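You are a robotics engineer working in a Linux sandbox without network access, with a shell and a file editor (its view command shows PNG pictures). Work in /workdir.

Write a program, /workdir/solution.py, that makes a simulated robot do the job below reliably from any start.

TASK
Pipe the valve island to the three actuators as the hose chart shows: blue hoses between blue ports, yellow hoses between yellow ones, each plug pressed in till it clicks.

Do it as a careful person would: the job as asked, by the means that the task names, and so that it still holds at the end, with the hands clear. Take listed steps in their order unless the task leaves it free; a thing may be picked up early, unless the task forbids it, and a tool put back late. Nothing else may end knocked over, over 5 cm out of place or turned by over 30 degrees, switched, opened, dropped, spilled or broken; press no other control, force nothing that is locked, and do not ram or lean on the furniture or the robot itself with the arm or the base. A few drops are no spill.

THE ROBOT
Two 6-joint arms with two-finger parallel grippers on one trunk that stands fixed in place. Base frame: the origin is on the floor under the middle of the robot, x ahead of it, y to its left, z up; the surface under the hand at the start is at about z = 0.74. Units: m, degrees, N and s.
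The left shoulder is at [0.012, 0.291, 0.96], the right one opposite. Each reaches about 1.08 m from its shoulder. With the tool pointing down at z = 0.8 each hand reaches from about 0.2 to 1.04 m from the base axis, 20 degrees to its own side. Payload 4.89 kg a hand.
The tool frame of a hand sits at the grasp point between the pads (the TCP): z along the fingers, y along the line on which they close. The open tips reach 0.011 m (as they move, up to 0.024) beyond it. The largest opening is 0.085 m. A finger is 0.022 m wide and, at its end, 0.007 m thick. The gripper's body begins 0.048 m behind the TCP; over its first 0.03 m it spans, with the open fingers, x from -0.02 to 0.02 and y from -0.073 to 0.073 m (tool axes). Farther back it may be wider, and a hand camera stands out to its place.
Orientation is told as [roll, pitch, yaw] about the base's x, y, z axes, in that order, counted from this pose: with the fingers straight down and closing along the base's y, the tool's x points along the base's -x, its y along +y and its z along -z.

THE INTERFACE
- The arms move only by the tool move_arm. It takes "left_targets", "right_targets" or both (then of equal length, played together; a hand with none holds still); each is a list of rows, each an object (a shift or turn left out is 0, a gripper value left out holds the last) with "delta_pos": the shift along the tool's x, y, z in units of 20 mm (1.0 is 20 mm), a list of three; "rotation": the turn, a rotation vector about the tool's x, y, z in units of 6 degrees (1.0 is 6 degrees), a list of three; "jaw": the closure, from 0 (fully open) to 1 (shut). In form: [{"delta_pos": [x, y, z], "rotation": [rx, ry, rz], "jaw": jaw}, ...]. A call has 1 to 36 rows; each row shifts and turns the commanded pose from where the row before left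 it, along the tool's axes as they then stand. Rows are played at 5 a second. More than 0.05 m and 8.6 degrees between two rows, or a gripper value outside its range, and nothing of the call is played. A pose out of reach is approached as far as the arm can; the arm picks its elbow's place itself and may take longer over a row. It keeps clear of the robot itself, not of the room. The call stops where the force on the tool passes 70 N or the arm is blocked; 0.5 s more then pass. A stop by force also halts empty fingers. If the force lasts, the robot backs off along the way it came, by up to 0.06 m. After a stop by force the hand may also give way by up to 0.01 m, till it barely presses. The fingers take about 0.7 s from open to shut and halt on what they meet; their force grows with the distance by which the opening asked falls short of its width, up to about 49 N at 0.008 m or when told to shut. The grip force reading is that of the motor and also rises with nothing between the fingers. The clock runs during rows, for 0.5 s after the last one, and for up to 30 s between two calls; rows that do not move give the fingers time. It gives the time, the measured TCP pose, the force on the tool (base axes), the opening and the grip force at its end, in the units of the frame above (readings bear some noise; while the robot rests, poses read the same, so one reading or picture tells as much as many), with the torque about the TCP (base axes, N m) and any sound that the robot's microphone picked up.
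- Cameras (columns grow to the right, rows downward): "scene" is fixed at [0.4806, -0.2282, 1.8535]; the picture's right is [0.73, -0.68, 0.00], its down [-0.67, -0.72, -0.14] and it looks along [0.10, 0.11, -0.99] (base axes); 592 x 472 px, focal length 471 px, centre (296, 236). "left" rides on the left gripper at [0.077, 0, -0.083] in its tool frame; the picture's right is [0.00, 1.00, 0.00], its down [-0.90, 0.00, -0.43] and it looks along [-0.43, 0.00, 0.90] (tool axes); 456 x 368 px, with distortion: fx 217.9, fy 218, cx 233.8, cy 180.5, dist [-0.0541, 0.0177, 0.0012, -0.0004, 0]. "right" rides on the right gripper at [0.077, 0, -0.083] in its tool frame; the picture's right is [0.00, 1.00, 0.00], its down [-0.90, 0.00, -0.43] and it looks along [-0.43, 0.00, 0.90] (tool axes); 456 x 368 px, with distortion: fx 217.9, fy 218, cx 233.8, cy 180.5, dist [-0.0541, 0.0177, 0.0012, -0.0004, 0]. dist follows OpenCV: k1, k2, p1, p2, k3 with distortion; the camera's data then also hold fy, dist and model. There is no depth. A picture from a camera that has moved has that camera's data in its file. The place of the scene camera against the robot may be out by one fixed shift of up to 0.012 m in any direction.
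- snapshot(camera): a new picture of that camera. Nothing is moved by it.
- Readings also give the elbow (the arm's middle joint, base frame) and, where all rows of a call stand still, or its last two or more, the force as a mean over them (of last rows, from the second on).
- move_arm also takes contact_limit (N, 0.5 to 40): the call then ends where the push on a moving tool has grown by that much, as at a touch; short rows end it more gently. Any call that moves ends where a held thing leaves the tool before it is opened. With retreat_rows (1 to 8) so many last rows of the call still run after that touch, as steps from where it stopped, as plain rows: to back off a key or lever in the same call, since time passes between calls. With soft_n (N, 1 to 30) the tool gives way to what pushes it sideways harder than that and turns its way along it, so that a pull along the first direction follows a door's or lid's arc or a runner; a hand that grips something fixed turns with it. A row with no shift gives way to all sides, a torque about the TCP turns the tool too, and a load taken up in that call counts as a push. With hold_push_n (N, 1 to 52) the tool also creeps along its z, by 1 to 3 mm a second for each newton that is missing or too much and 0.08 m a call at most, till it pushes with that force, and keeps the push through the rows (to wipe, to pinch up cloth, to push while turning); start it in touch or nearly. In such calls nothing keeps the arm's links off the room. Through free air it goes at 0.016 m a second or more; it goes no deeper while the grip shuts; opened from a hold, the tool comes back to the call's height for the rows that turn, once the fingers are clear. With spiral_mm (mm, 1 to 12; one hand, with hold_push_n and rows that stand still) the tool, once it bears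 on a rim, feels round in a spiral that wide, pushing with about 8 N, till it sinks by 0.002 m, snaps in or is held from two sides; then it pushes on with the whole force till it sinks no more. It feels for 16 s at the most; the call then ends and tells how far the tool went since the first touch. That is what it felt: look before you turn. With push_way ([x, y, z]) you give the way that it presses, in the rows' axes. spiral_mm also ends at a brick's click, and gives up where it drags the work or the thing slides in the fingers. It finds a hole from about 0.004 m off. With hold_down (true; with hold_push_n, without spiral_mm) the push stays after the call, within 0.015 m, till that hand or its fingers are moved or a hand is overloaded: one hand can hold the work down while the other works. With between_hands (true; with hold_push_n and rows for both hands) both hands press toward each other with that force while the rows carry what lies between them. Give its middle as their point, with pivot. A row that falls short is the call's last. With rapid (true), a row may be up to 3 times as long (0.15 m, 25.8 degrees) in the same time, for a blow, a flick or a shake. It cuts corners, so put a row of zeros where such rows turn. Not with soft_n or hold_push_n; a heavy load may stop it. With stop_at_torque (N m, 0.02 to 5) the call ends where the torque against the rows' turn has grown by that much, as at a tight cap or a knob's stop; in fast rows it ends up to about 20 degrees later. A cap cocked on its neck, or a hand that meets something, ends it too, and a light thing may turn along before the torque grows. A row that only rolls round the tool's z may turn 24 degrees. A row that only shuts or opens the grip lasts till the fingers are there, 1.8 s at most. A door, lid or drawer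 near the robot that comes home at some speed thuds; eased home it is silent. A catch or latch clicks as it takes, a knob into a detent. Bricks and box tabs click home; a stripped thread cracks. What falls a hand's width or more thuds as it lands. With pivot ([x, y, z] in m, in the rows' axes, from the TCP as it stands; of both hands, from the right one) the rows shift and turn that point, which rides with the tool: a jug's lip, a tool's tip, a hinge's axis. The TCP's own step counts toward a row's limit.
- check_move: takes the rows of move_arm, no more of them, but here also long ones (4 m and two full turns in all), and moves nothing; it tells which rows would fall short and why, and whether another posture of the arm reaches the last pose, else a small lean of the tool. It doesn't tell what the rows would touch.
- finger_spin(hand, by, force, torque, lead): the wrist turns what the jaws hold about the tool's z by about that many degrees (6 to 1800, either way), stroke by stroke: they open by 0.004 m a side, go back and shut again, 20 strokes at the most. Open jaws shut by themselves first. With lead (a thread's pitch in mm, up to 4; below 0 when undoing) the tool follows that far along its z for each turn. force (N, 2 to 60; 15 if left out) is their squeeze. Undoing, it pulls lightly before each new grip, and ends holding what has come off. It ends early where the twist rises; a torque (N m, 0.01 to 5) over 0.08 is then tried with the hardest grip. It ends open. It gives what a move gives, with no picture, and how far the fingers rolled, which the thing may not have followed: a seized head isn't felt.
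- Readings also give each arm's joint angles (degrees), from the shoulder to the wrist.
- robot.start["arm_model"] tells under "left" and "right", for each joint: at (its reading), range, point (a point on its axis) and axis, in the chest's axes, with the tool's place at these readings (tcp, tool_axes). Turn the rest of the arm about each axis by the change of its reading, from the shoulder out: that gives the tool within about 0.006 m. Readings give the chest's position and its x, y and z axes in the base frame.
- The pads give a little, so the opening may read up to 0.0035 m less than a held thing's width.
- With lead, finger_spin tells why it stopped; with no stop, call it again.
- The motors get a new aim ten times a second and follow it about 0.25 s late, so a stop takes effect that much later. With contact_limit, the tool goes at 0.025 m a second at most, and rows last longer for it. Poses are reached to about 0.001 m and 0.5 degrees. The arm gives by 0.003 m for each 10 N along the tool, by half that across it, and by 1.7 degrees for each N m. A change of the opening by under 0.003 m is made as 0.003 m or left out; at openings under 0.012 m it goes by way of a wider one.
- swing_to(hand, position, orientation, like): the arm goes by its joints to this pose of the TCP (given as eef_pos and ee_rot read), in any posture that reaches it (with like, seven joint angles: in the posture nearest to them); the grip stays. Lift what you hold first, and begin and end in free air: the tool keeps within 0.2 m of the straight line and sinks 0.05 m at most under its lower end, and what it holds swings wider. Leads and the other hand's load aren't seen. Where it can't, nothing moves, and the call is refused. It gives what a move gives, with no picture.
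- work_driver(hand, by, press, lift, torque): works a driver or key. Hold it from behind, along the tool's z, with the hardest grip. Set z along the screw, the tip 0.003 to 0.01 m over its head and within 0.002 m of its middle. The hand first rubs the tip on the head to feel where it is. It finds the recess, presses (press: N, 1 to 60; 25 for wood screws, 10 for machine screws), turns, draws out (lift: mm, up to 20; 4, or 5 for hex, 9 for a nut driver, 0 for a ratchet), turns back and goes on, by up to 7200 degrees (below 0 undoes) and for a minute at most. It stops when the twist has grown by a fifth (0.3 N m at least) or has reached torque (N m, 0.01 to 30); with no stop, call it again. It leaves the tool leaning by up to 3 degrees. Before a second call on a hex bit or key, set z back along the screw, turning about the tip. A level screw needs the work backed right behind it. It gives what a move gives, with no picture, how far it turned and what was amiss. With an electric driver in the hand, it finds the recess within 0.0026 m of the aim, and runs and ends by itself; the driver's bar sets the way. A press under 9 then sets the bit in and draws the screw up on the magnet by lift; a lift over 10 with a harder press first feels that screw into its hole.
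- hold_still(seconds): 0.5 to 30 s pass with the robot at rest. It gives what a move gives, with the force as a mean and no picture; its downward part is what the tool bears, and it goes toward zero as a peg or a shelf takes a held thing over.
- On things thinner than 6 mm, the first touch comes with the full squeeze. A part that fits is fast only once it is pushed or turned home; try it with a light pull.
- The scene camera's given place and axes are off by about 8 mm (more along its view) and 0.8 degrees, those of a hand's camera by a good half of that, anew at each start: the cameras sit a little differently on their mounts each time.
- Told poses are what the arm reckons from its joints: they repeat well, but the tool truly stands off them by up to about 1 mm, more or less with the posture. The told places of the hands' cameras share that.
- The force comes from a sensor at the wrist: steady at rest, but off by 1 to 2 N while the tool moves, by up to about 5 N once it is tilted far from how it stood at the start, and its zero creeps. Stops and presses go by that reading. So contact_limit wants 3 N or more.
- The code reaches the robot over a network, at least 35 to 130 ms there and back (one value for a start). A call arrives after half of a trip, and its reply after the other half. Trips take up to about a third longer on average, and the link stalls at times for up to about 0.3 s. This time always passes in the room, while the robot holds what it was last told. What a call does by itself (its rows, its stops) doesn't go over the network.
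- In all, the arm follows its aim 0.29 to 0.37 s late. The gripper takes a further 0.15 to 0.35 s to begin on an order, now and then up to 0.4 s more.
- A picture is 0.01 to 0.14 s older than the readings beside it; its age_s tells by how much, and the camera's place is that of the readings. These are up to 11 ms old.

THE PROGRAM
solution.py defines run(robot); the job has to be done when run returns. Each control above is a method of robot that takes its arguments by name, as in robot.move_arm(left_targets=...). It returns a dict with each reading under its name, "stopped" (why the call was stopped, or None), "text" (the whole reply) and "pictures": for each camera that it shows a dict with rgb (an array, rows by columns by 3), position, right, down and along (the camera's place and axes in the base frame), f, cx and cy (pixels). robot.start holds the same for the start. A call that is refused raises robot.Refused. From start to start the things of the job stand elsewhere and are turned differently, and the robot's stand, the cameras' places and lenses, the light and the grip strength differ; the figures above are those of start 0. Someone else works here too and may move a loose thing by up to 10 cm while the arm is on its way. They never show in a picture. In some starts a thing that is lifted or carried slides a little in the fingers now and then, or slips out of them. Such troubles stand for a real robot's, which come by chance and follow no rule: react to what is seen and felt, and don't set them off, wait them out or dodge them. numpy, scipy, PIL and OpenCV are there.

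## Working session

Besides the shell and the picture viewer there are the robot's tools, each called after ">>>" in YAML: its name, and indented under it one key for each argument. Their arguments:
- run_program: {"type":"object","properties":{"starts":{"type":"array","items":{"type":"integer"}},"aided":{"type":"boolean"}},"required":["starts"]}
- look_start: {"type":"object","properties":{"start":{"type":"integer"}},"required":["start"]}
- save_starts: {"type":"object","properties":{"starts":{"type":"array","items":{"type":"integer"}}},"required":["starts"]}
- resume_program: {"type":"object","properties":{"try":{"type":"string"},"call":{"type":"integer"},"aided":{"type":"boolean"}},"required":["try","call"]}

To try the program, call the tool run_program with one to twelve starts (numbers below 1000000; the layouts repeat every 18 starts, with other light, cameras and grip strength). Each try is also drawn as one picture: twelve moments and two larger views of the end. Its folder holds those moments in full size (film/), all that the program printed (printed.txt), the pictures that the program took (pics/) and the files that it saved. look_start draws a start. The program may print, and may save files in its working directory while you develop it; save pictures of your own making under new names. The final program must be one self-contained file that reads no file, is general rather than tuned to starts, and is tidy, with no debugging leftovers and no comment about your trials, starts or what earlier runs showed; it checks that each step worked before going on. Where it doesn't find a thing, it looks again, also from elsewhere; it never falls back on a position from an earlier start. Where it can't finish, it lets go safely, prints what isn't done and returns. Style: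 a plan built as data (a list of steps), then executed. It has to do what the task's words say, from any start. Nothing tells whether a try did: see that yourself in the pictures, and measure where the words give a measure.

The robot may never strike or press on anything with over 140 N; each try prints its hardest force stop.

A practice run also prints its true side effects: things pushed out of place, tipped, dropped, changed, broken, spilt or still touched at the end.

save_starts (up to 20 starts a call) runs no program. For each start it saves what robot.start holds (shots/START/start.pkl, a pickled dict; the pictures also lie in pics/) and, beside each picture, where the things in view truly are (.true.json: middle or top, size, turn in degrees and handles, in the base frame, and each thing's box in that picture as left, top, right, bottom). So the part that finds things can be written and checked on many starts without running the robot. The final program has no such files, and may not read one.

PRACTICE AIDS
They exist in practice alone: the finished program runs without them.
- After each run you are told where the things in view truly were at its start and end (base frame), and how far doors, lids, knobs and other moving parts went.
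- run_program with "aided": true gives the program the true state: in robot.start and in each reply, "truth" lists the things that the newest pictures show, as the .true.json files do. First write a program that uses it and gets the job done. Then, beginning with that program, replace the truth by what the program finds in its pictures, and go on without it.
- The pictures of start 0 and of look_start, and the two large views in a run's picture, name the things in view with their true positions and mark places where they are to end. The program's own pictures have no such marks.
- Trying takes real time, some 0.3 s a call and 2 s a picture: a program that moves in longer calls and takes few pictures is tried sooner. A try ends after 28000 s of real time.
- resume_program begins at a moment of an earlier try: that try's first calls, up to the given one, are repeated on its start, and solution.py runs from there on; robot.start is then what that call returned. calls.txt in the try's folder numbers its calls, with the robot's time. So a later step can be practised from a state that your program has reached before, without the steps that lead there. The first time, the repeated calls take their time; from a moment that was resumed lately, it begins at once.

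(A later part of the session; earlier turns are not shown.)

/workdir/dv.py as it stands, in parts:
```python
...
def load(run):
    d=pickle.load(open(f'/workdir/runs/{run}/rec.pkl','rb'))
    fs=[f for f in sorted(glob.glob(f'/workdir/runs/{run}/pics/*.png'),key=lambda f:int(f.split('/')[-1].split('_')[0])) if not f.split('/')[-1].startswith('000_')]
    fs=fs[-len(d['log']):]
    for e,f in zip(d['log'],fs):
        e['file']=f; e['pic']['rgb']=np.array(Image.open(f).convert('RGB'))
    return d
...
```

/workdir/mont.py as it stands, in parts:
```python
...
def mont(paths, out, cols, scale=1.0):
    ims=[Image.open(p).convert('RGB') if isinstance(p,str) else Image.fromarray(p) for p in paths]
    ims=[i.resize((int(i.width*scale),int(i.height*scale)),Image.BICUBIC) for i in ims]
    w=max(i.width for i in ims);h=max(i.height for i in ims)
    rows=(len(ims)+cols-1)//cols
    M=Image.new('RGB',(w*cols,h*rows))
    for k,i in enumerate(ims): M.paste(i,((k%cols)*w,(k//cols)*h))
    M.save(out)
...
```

View /workdir/v/a.png

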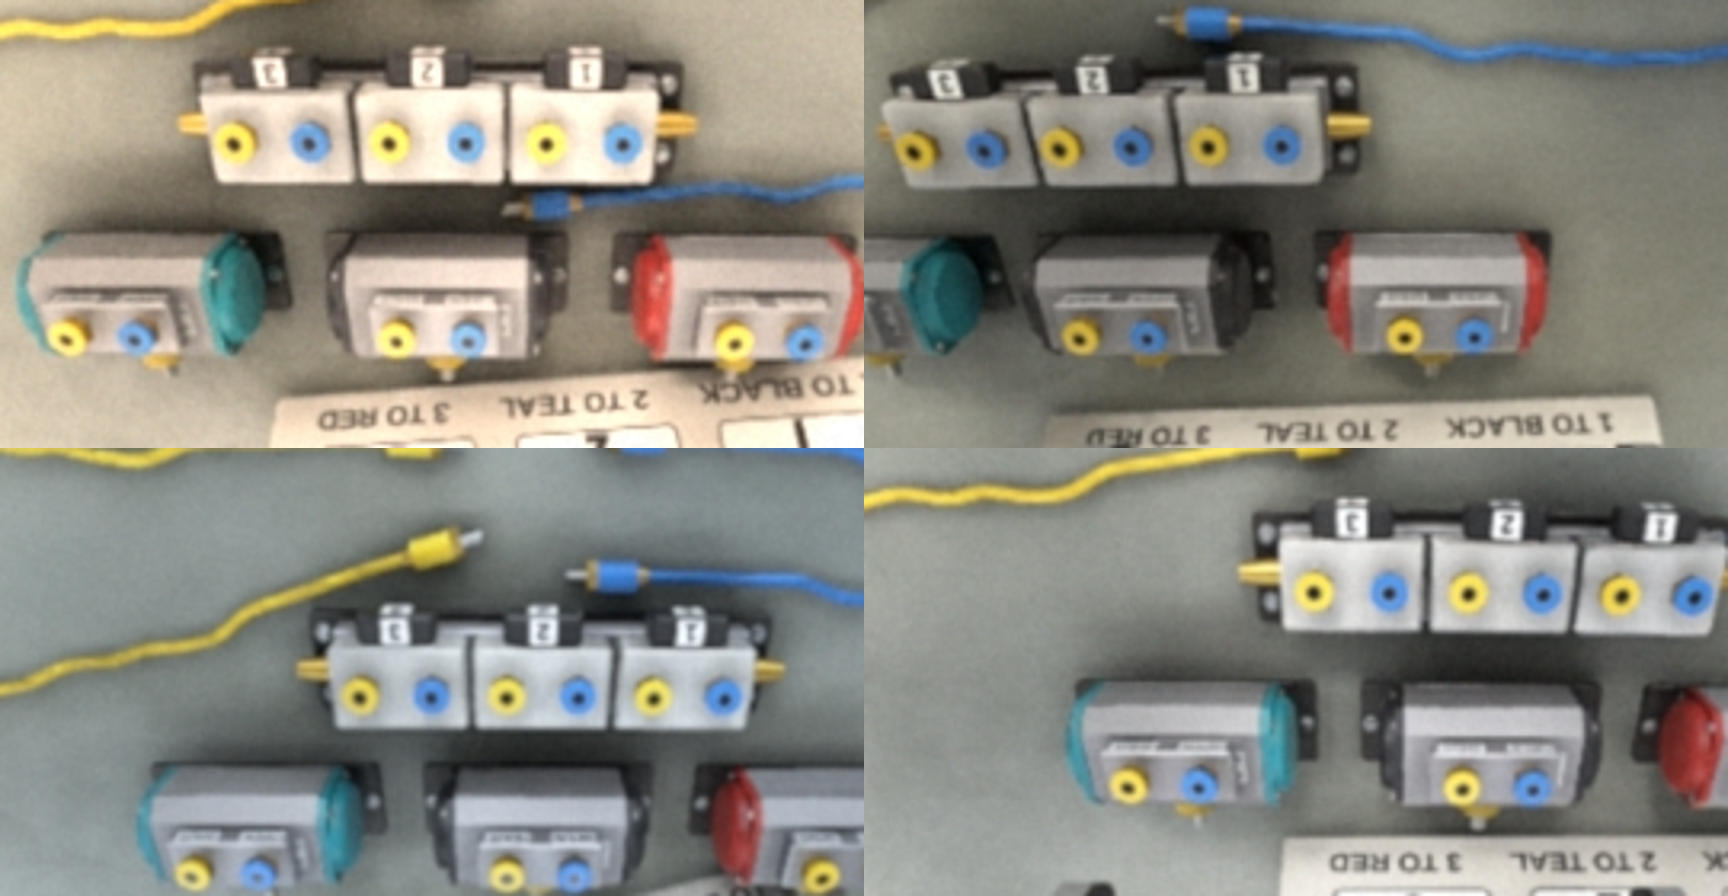

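```bash
cd /workdir && ls && cat src/10_base.py && cat src/30_robot.py
```

```text
__pycache__
build.sh
dev
dv.py
e1.py
e2.py
e3.py
e4.py
e5.py
explib.py
g.py
mont.py
pics
runs
shots
solution.py
src
start0
v
"""Pipe a valve island to three actuators as its hose chart shows.

The hand cameras find the ports, calibrate themselves on them and read the
chart.  For each hose one hand takes a plug off the table and lifts it, the
other hand takes the hanging end, and both plugs are pressed in till they snap.
"""
import itertools
from dataclasses import dataclass

import cv2
import numpy as np
from scipy import ndimage
from scipy.optimize import least_squares
from scipy.spatial.transform import Rotation

UP = np.array([0.0, 0.0, 1.0])
HANDS = ("left", "right")
SIDE = {"left": 1.0, "right": -1.0}
OTHER = {"left": "right", "right": "left"}
COLOURS = ("blue", "yellow")

TABLE_Z = 0.74
VALVE_PORT_HEIGHT = 0.056
ACTUATOR_PORT_HEIGHT = 0.083
PORT_PITCH = 0.036
VALVE_PITCH = 0.074
RING_RADIUS = 0.009
HOLE_RADIUS = 0.0036


class Trouble(Exception):
    """A step did not work out."""


# ---------------------------------------------------------------- geometry

def unit(v):
    v = np.asarray(v, float)
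    return v / np.linalg.norm(v, axis=-1, keepdims=True)


def length(v):
    return float(np.linalg.norm(v))


def heading(degrees):
    return np.array([np.cos(np.radians(degrees)), np.sin(np.radians(degrees)), 0.0])


def azimuth(v):
    return float(np.degrees(np.arctan2(v[1], v[0])) % 360)


def turn(vector):
    return Rotation.from_rotvec(vector).as_matrix()


def angle_between(a, b):
    return float(np.degrees(np.arccos(np.clip(unit(a) @ unit(b), -1, 1))))


def across(axis):
    """Two unit vectors at right angles to an axis and to each other."""
    first = unit(np.cross(axis, np.eye(3)[np.argmin(np.abs(axis))]))
    return first, np.cross(axis, first)


def attitude(camera_side, lean):
    """Tool axes with the camera toward an azimuth and the fingers leaning that way."""
    a, t = heading(camera_side), np.radians(lean)
    z = np.sin(t) * a - np.cos(t) * UP
    x = np.cos(t) * a + np.sin(t) * UP
    return np.stack([x, np.cross(z, x), z], axis=1)


@dataclass
class Pose:
    pos: np.ndarray
    rot: np.ndarray

    def to_base(self, points):
        return np.asarray(points) @ self.rot.T + self.pos

    def to_tool(self, points):
        return (np.asarray(points) - self.pos) @ self.rot

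    def shifted(self, shift):
        return Pose(self.pos + shift, self.rot)

    def turn_to(self, other):
        return Rotation.from_matrix(self.rot.T @ other.rot).as_rotvec()

    def toward(self, other, part):
        return Pose(self.pos + part * (other.pos - self.pos),
                    self.rot @ turn(part * self.turn_to(other)))


# ------------------------------------------------------------------- robot

class Body:
    """Moves the hands to poses in the base frame and keeps the last readings."""

    FINGERS_DOWN = np.diag([-1.0, 1.0, -1.0])
    MOST_ROWS = 36

    def __init__(self, robot):
        self.robot = robot
        self.reply = robot.start
        self.aim = {hand: self.pose(hand) for hand in HANDS}
        self.mount_error = {hand: np.zeros(6) for hand in HANDS}
        self.sounds = ""

    def pose(self, hand):
        rot = Rotation.from_euler("xyz", self.reply[hand + "_ee_rot"], degrees=True)
        return Pose(np.array(self.reply[hand + "_eef_pos"]), rot.as_matrix() @ self.FINGERS_DOWN)

    def force(self, hand):
        return np.array(self.reply[hand + "_wrist_force"])

    def opening(self, hand):
        return self.reply[hand + "_opening"]

    def look(self, hand):
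        picture = self.robot.snapshot(camera=hand)["pictures"][hand]
        return View(picture, hand, {h: (self.pose(h), self.opening(h)) for h in HANDS},
                    self.mount_error[hand])

    @staticmethod
    def row(start, end):
        return {"delta_pos": (start.to_tool(end.pos) / 0.02).tolist(),
                "rotation": (np.degrees(start.turn_to(end)) / 6).tolist()}

    def send(self, rows, **options):
        self.reply = self.robot.move_arm(**{h + "_targets": r for h, r in rows.items()}, **options)
        self.sounds += " " + str(self.reply.get("heard", ""))
        return self.reply["stopped"]

    def move(self, paths, step=0.03, rest=1, width=None, **options):
        """Lead hands through lists of poses; tells why the move stopped, if it did."""
        tracks = {hand: [self.aim[hand]] for hand in paths}
        for goals in zip(*paths.values()):
            legs = [(tracks[hand][-1], goal) for hand, goal in zip(paths, goals)]
            count = int(np.ceil(max(max(length(b.pos - a.pos) / step,
                                        np.degrees(length(a.turn_to(b))) / min(7.5, 350 * step + 2), 1)
                                    for a, b in legs)))
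            for hand, (a, b) in zip(paths, legs):
                tracks[hand] += [a.toward(b, (i + 1) / count) for i in range(count)]
        rows = {}
        for hand, track in tracks.items():
            track += [track[-1]] * rest
            rows[hand] = [self.row(a, b) for a, b in zip(track, track[1:])]
            if width is not None:
                rows[hand][0]["jaw"] = 1 - width / 0.085
        stopped = None
        for first in range(0, len(track) - 1, self.MOST_ROWS):
            stopped = self.send({h: r[first:first + self.MOST_ROWS] for h, r in rows.items()}, **options)
            if stopped:
                break
        for hand, track in tracks.items():
            self.aim[hand] = self.pose(hand) if stopped else track[-1]
        return stopped
```

```bash
cd /workdir && cat dv.py dev/rec.py dev/collect1.py build.sh g.py mont.py; ls runs; ls shots | head -30
```

```text
import glob, pickle, sys, numpy as np, cv2, types
from PIL import Image
from mont import mont
np.set_printoptions(precision=4,suppress=True,linewidth=200)
def lib():
    m=types.ModuleType('sol'); sys.modules['sol']=m
    src=''.join(open(f).read() for f in sorted(glob.glob('/workdir/src/*.py')))
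    open('/tmp/sol.py','w').write(src)
    exec(compile(src,'/tmp/sol.py','exec'),m.__dict__); return m
def load(run):
    d=pickle.load(open(f'/workdir/runs/{run}/rec.pkl','rb'))
    fs=[f for f in sorted(glob.glob(f'/workdir/runs/{run}/pics/*.png'),key=lambda f:int(f.split('/')[-1].split('_')[0])) if not f.split('/')[-1].startswith('000_')]
    fs=fs[-len(d['log']):]
    for e,f in zip(d['log'],fs):
        e['file']=f; e['pic']['rgb']=np.array(Image.open(f).convert('RGB'))
    return d
def view(S,e,err=None):
    b=S.Body.__new__(S.Body); b.reply=e['read']
    return S.View(e['pic'],e['cam'],{h:(b.pose(h),b.opening(h)) for h in S.HANDS},np.zeros(6) if err is None else err[e['cam']])


# ---- DEV
import pickle, time, sys
np.set_printoptions(precision=4, suppress=True, linewidth=200)
class Rec:
    def __init__(s, robot):
        s.r = robot; s.start = robot.start; s.Refused = robot.Refused; s.log = []; s.last = robot.start; s.calls = 0; s.truth = None
    def __getattr__(s, name):
        f = getattr(s.r, name)
        def call(**kw):
            r = f(**kw); s.calls += 1
            if name == 'snapshot':
                c = kw['camera']; p = {k: v for k, v in r['pictures'][c].items() if k != 'rgb'}
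                fr = sys._getframe(1); names = []
                while fr and len(names) < 5: names.append(fr.f_code.co_name); fr = fr.f_back
                s.truth = r.get('truth')
                s.log.append(dict(cam=c, pic=p, read={k: v for k, v in s.last.items() if k.startswith(('left', 'right')) or k == 't'}, truth=r.get('truth'), who=names, call=s.calls))
            elif 'left_eef_pos' in r: s.last = r
            return r
        return call
    def save(s, **extra):
        pickle.dump(dict(log=s.log, **extra), open('rec.pkl', 'wb'))
def View(*a): return a
def run(robot):
    robot=Rec(robot); b=Body(robot)
    A=lambda p,s,l: Pose(np.array(p),attitude(s,l))
    b.move({'left':[A([0.55,0.42,1.05],180,0)],'right':[A([0.68,-0.06,1.05],180,-5)]})
    b.look('right'); print(b.pose('right').pos)
    b.move({'right':[A([0.60,-0.06,1.10],180,-35)]})
    b.look('right'); print(b.pose('right').pos)
    b.move({'left':[A([0.68,0.28,1.0],180,12)],'right':[A([0.68,-0.42,1.0],180,12)]})
    b.look('right'); b.look('left')
    robot.save()
#!/bin/bash
cd /workdir
if [ -n "$1" ]; then cat src/*.py dev/rec.py dev/$1.py > solution.py; else cat src/*.py > solution.py; fi
python3 -m py_compile solution.py
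import numpy as np, cv2
np.set_printoptions(precision=4,suppress=True,linewidth=200)
def Rc(p): return np.array([p['right'],p['down'],p['along']])
def K(p): return np.array([[p['f'],0,p['cx']],[0,p.get('fy',p['f']),p['cy']],[0,0,1.]])
def D(p): return np.array(p.get('dist',np.zeros(5)),float)
def proj(p,X):
    X=np.asarray(X,float); c=(X-p['position'])@Rc(p).T
    x=c[...,0]/c[...,2];y=c[...,1]/c[...,2];k1,k2,p1,p2,k3=D(p);r2=x*x+y*y
    s=1+k1*r2+k2*r2*r2+k3*r2**3
    return np.stack([p['f']*(x*s+2*p1*x*y+p2*(r2+2*x*x))+p['cx'],p.get('fy',p['f'])*(y*s+p1*(r2+2*y*y)+2*p2*x*y)+p['cy']],-1)
def ray(p,uv):
    u=cv2.undistortPoints(np.asarray(uv,float).reshape(-1,1,2),K(p),D(p)).reshape(-1,2)
    d=np.c_[u,np.ones(len(u))]@Rc(p); return d/np.linalg.norm(d,axis=1)[:,None]
def onz(p,uv,z):
    d=ray(p,uv); return p['position']+d*((z-p['position'][2])/d[:,2])[:,None]
def tri(obs):
    A=np.zeros((3,3));b=np.zeros(3)
    for p,uv in obs:
        d=ray(p,uv)[0];M=np.eye(3)-np.outer(d,d);A+=M;b+=M@p['position']
    X=np.linalg.solve(A,b); return X,[np.round(proj(p,X)-uv,1) for p,uv in obs]
def ortho(p,x0,x1,y0,y1,z,res):
    xs=np.arange(x1,x0,-res);ys=np.arange(y1,y0,-res)
    X=np.stack([*np.meshgrid(xs,ys,indexing='ij'),np.full((len(xs),len(ys)),z)],-1)
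    uv=proj(p,X).astype(np.float32)
    return cv2.remap(p['rgb'],uv[...,0],uv[...,1],cv2.INTER_CUBIC)
import sys, numpy as np
from PIL import Image
def mont(paths, out, cols, scale=1.0):
    ims=[Image.open(p).convert('RGB') if isinstance(p,str) else Image.fromarray(p) for p in paths]
    ims=[i.resize((int(i.width*scale),int(i.height*scale)),Image.BICUBIC) for i in ims]
    w=max(i.width for i in ims);h=max(i.height for i in ims)
    rows=(len(ims)+cols-1)//cols
    M=Image.new('RGB',(w*cols,h*rows))
    for k,i in enumerate(ims): M.paste(i,((k%cols)*w,(k//cols)*h))
    M.save(out)
if __name__=='__main__':
    mont(sys.argv[4:],sys.argv[1],int(sys.argv[2]),float(sys.argv[3]))
002_start0
003_start0
004_start0
005_start0
006_start0
007_start0
008_start0
009_start0
010_start0
010_start1
010_start2
010_start3
010_start4
010_start5
010_start6
010_start7
010_start8
0
1
10
11
12
13
14
15
16
17
2
3
4
5
6
7
8
9
```

```bash
cd /workdir && cat > t1.py <<'EOF'
from dv import *
ims=[]
for s in range(9):
    d=load(f'010_start{s}')
    ims.append(d['log'][0]['pic']['rgb'])
mont(ims,'v/a.png',3,1.0)
d=load('010_start0')
print({k:v for k,v in d['log'][0]['pic'].items() if k!='rgb'})
print(d['log'][0]['read'])
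ims=[]
for s in range(9):
    d=load(f'010_start{s}')
    ims.append(d['log'][1]['pic']['rgb'])
mont(ims,'v/b.png',3,1.0)
EOF
python3 t1.py
```

```text
{'position': array([ 0.5962, -0.0608,  1.1267]), 'right': array([ 0.0036,  1.    , -0.0006]), 'down': array([ 0.8626, -0.0029,  0.5058]), 'along': array([ 0.5058, -0.0023, -0.8626]), 'f': 217.9, 'cx': 233.8, 'cy': 180.5, 'fy': 218.0, 'dist': array([-0.0541,  0.0177,  0.0012, -0.0004,  0.    ]), 'model': 'radial', 'age_s': 0.052}
{'t': 3.1, 'left_eef_pos': [0.5503, 0.4206, 1.0503], 'left_ee_rot': [0.0, 0.0, 0.0], 'left_wrist_force': [-0.4, 0.0, 0.1], 'left_ft_torque': [0.0, -0.05, 0.01], 'left_opening': 0.0851, 'left_grip_force': 0.0, 'left_joint angles': [-16.0, -1.2, 0.0, 104.9, 103.6, 90.0, -16.0], 'left_elbow': [0.053, 0.411, 1.3848], 'right_eef_pos': [0.6799, -0.0602, 1.0501], 'right_ee_rot': [0.0, -4.8, -0.2], 'right_wrist_force': [-0.3, -0.1, 0.1], 'right_ft_torque': [0.02, -0.03, 0.02], 'right_opening': 0.0851, 'right_grip_force': 0.0, 'right_joint angles': [19.9, 27.8, 0.0, 69.9, 102.1, 91.7, 20.0], 'right_elbow': [0.244, -0.346, 1.336], "left joints allow a turn about the tool's z of": [160.0, -190.0], "right joints allow a turn about the tool's z of": [150.0, -190.0]}
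```

View /workdir/v/a.png

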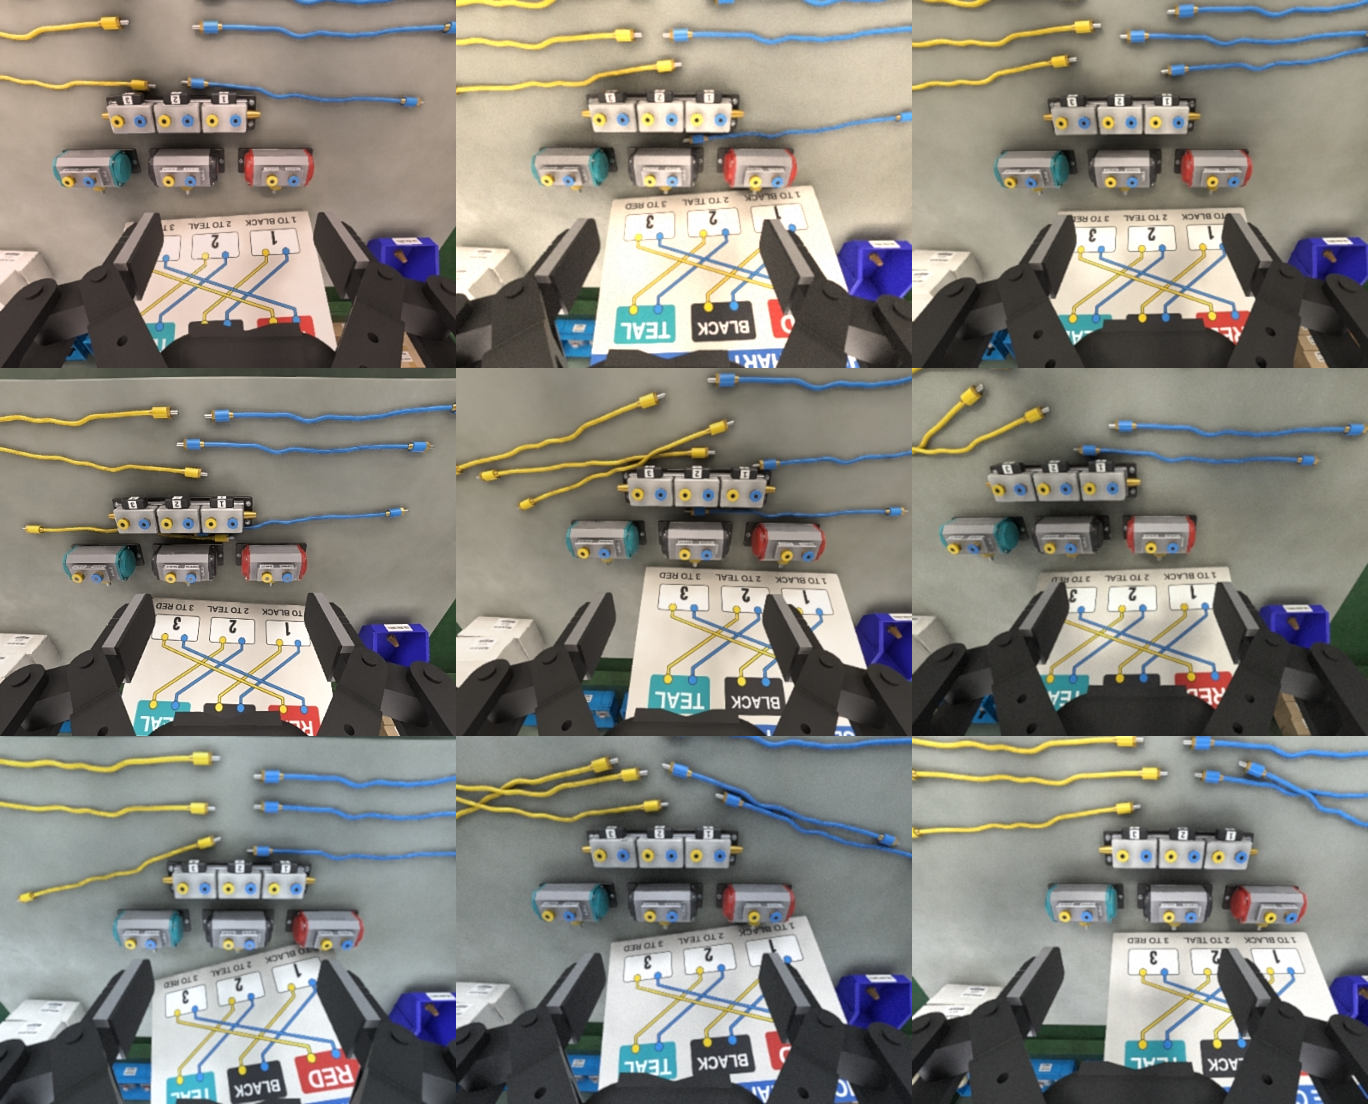

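View /workdir/v/b.png

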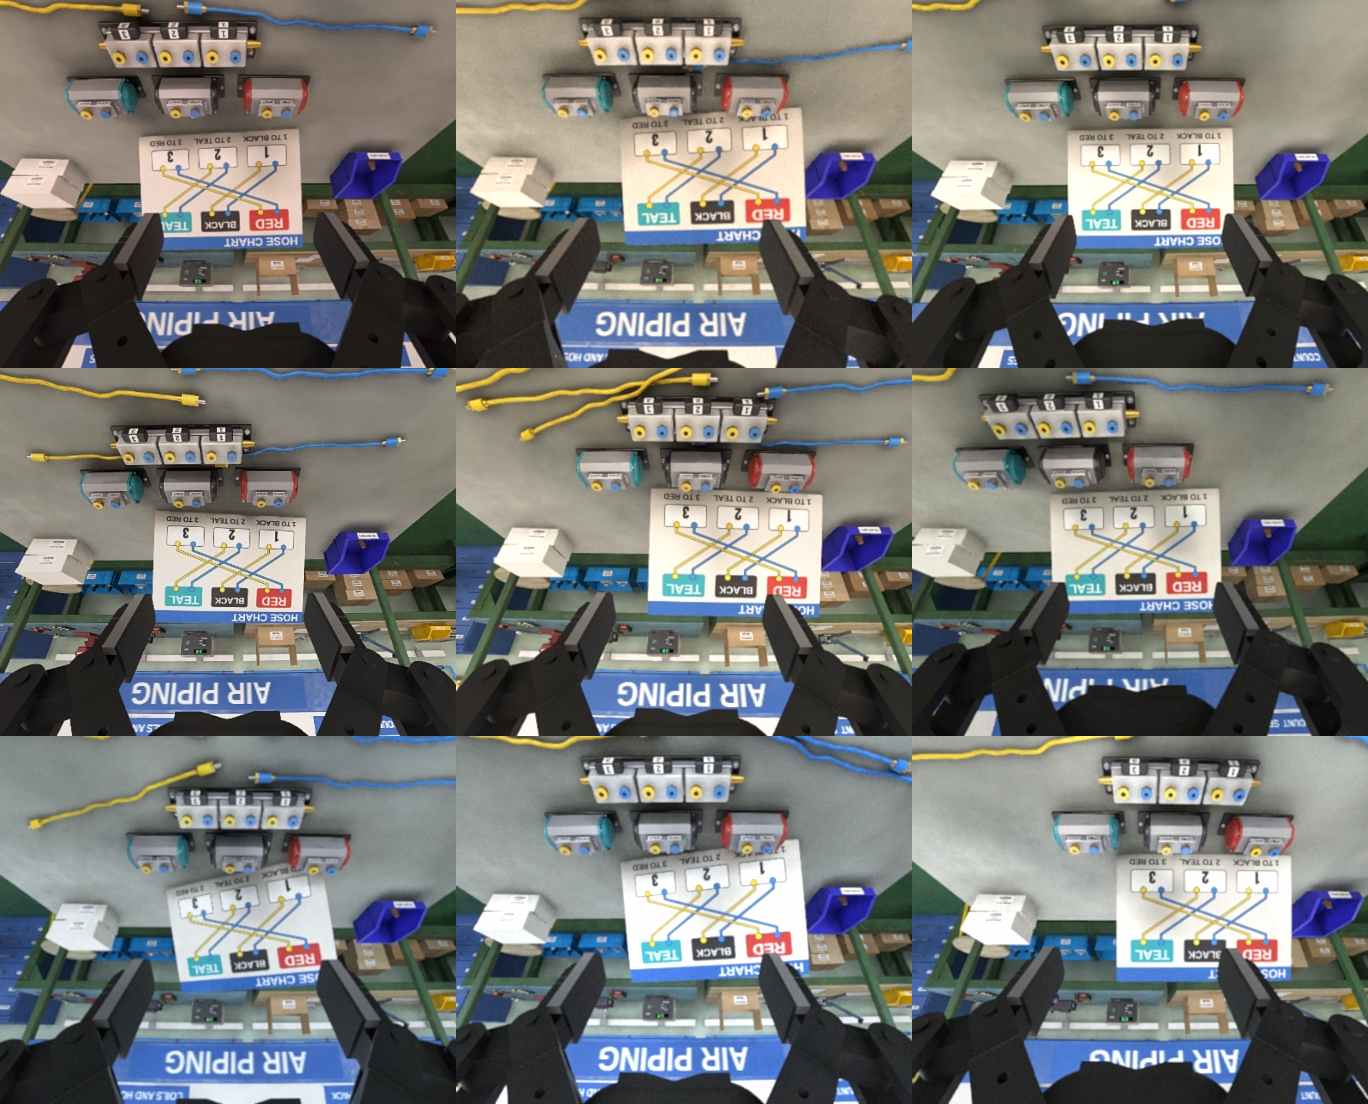

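```bash
cd /workdir && for r in 002 003 004 005 006 007 008 009; do echo $r $(ls runs/${r}_start0/pics/*.png | wc -l) $(ls runs/${r}_start0/ | tr '\n' ' '); done; cat > t2.py <<'EOF'
from dv import *
ims=[]
for r in ['002','003','009']:
    sh=pickle.load(open(f'runs/{r}_start0/shots.pkl','rb'))
    print(r,len(sh))
    for e in sh:
        p=e[1] if isinstance(e,tuple) else e
        ims.append(p['rgb'])
print(len(ims))
mont(ims[:20],'v/a.png',4,0.85)
EOF
python3 t2.py
```

```text
002 13 calls.txt film film.png pics printed.txt shots.pkl solution.py
003 12 calls.txt film film.png pics printed.txt shots.pkl solution.py
004 6 calls.txt film film.png pics printed.txt shots.pkl solution.py
005 4 calls.txt film film.png pics printed.txt shots.pkl solution.py
006 3 calls.txt film film.png pics printed.txt shots.pkl solution.py
007 2 calls.txt film film.png pics printed.txt shots.pkl solution.py
008 17 calls.txt film film.png pics printed.txt shots.pkl solution.py
009 4 calls.txt film film.png pics printed.txt shots.pkl solution.py
002 10
003 9
009 4
23
```

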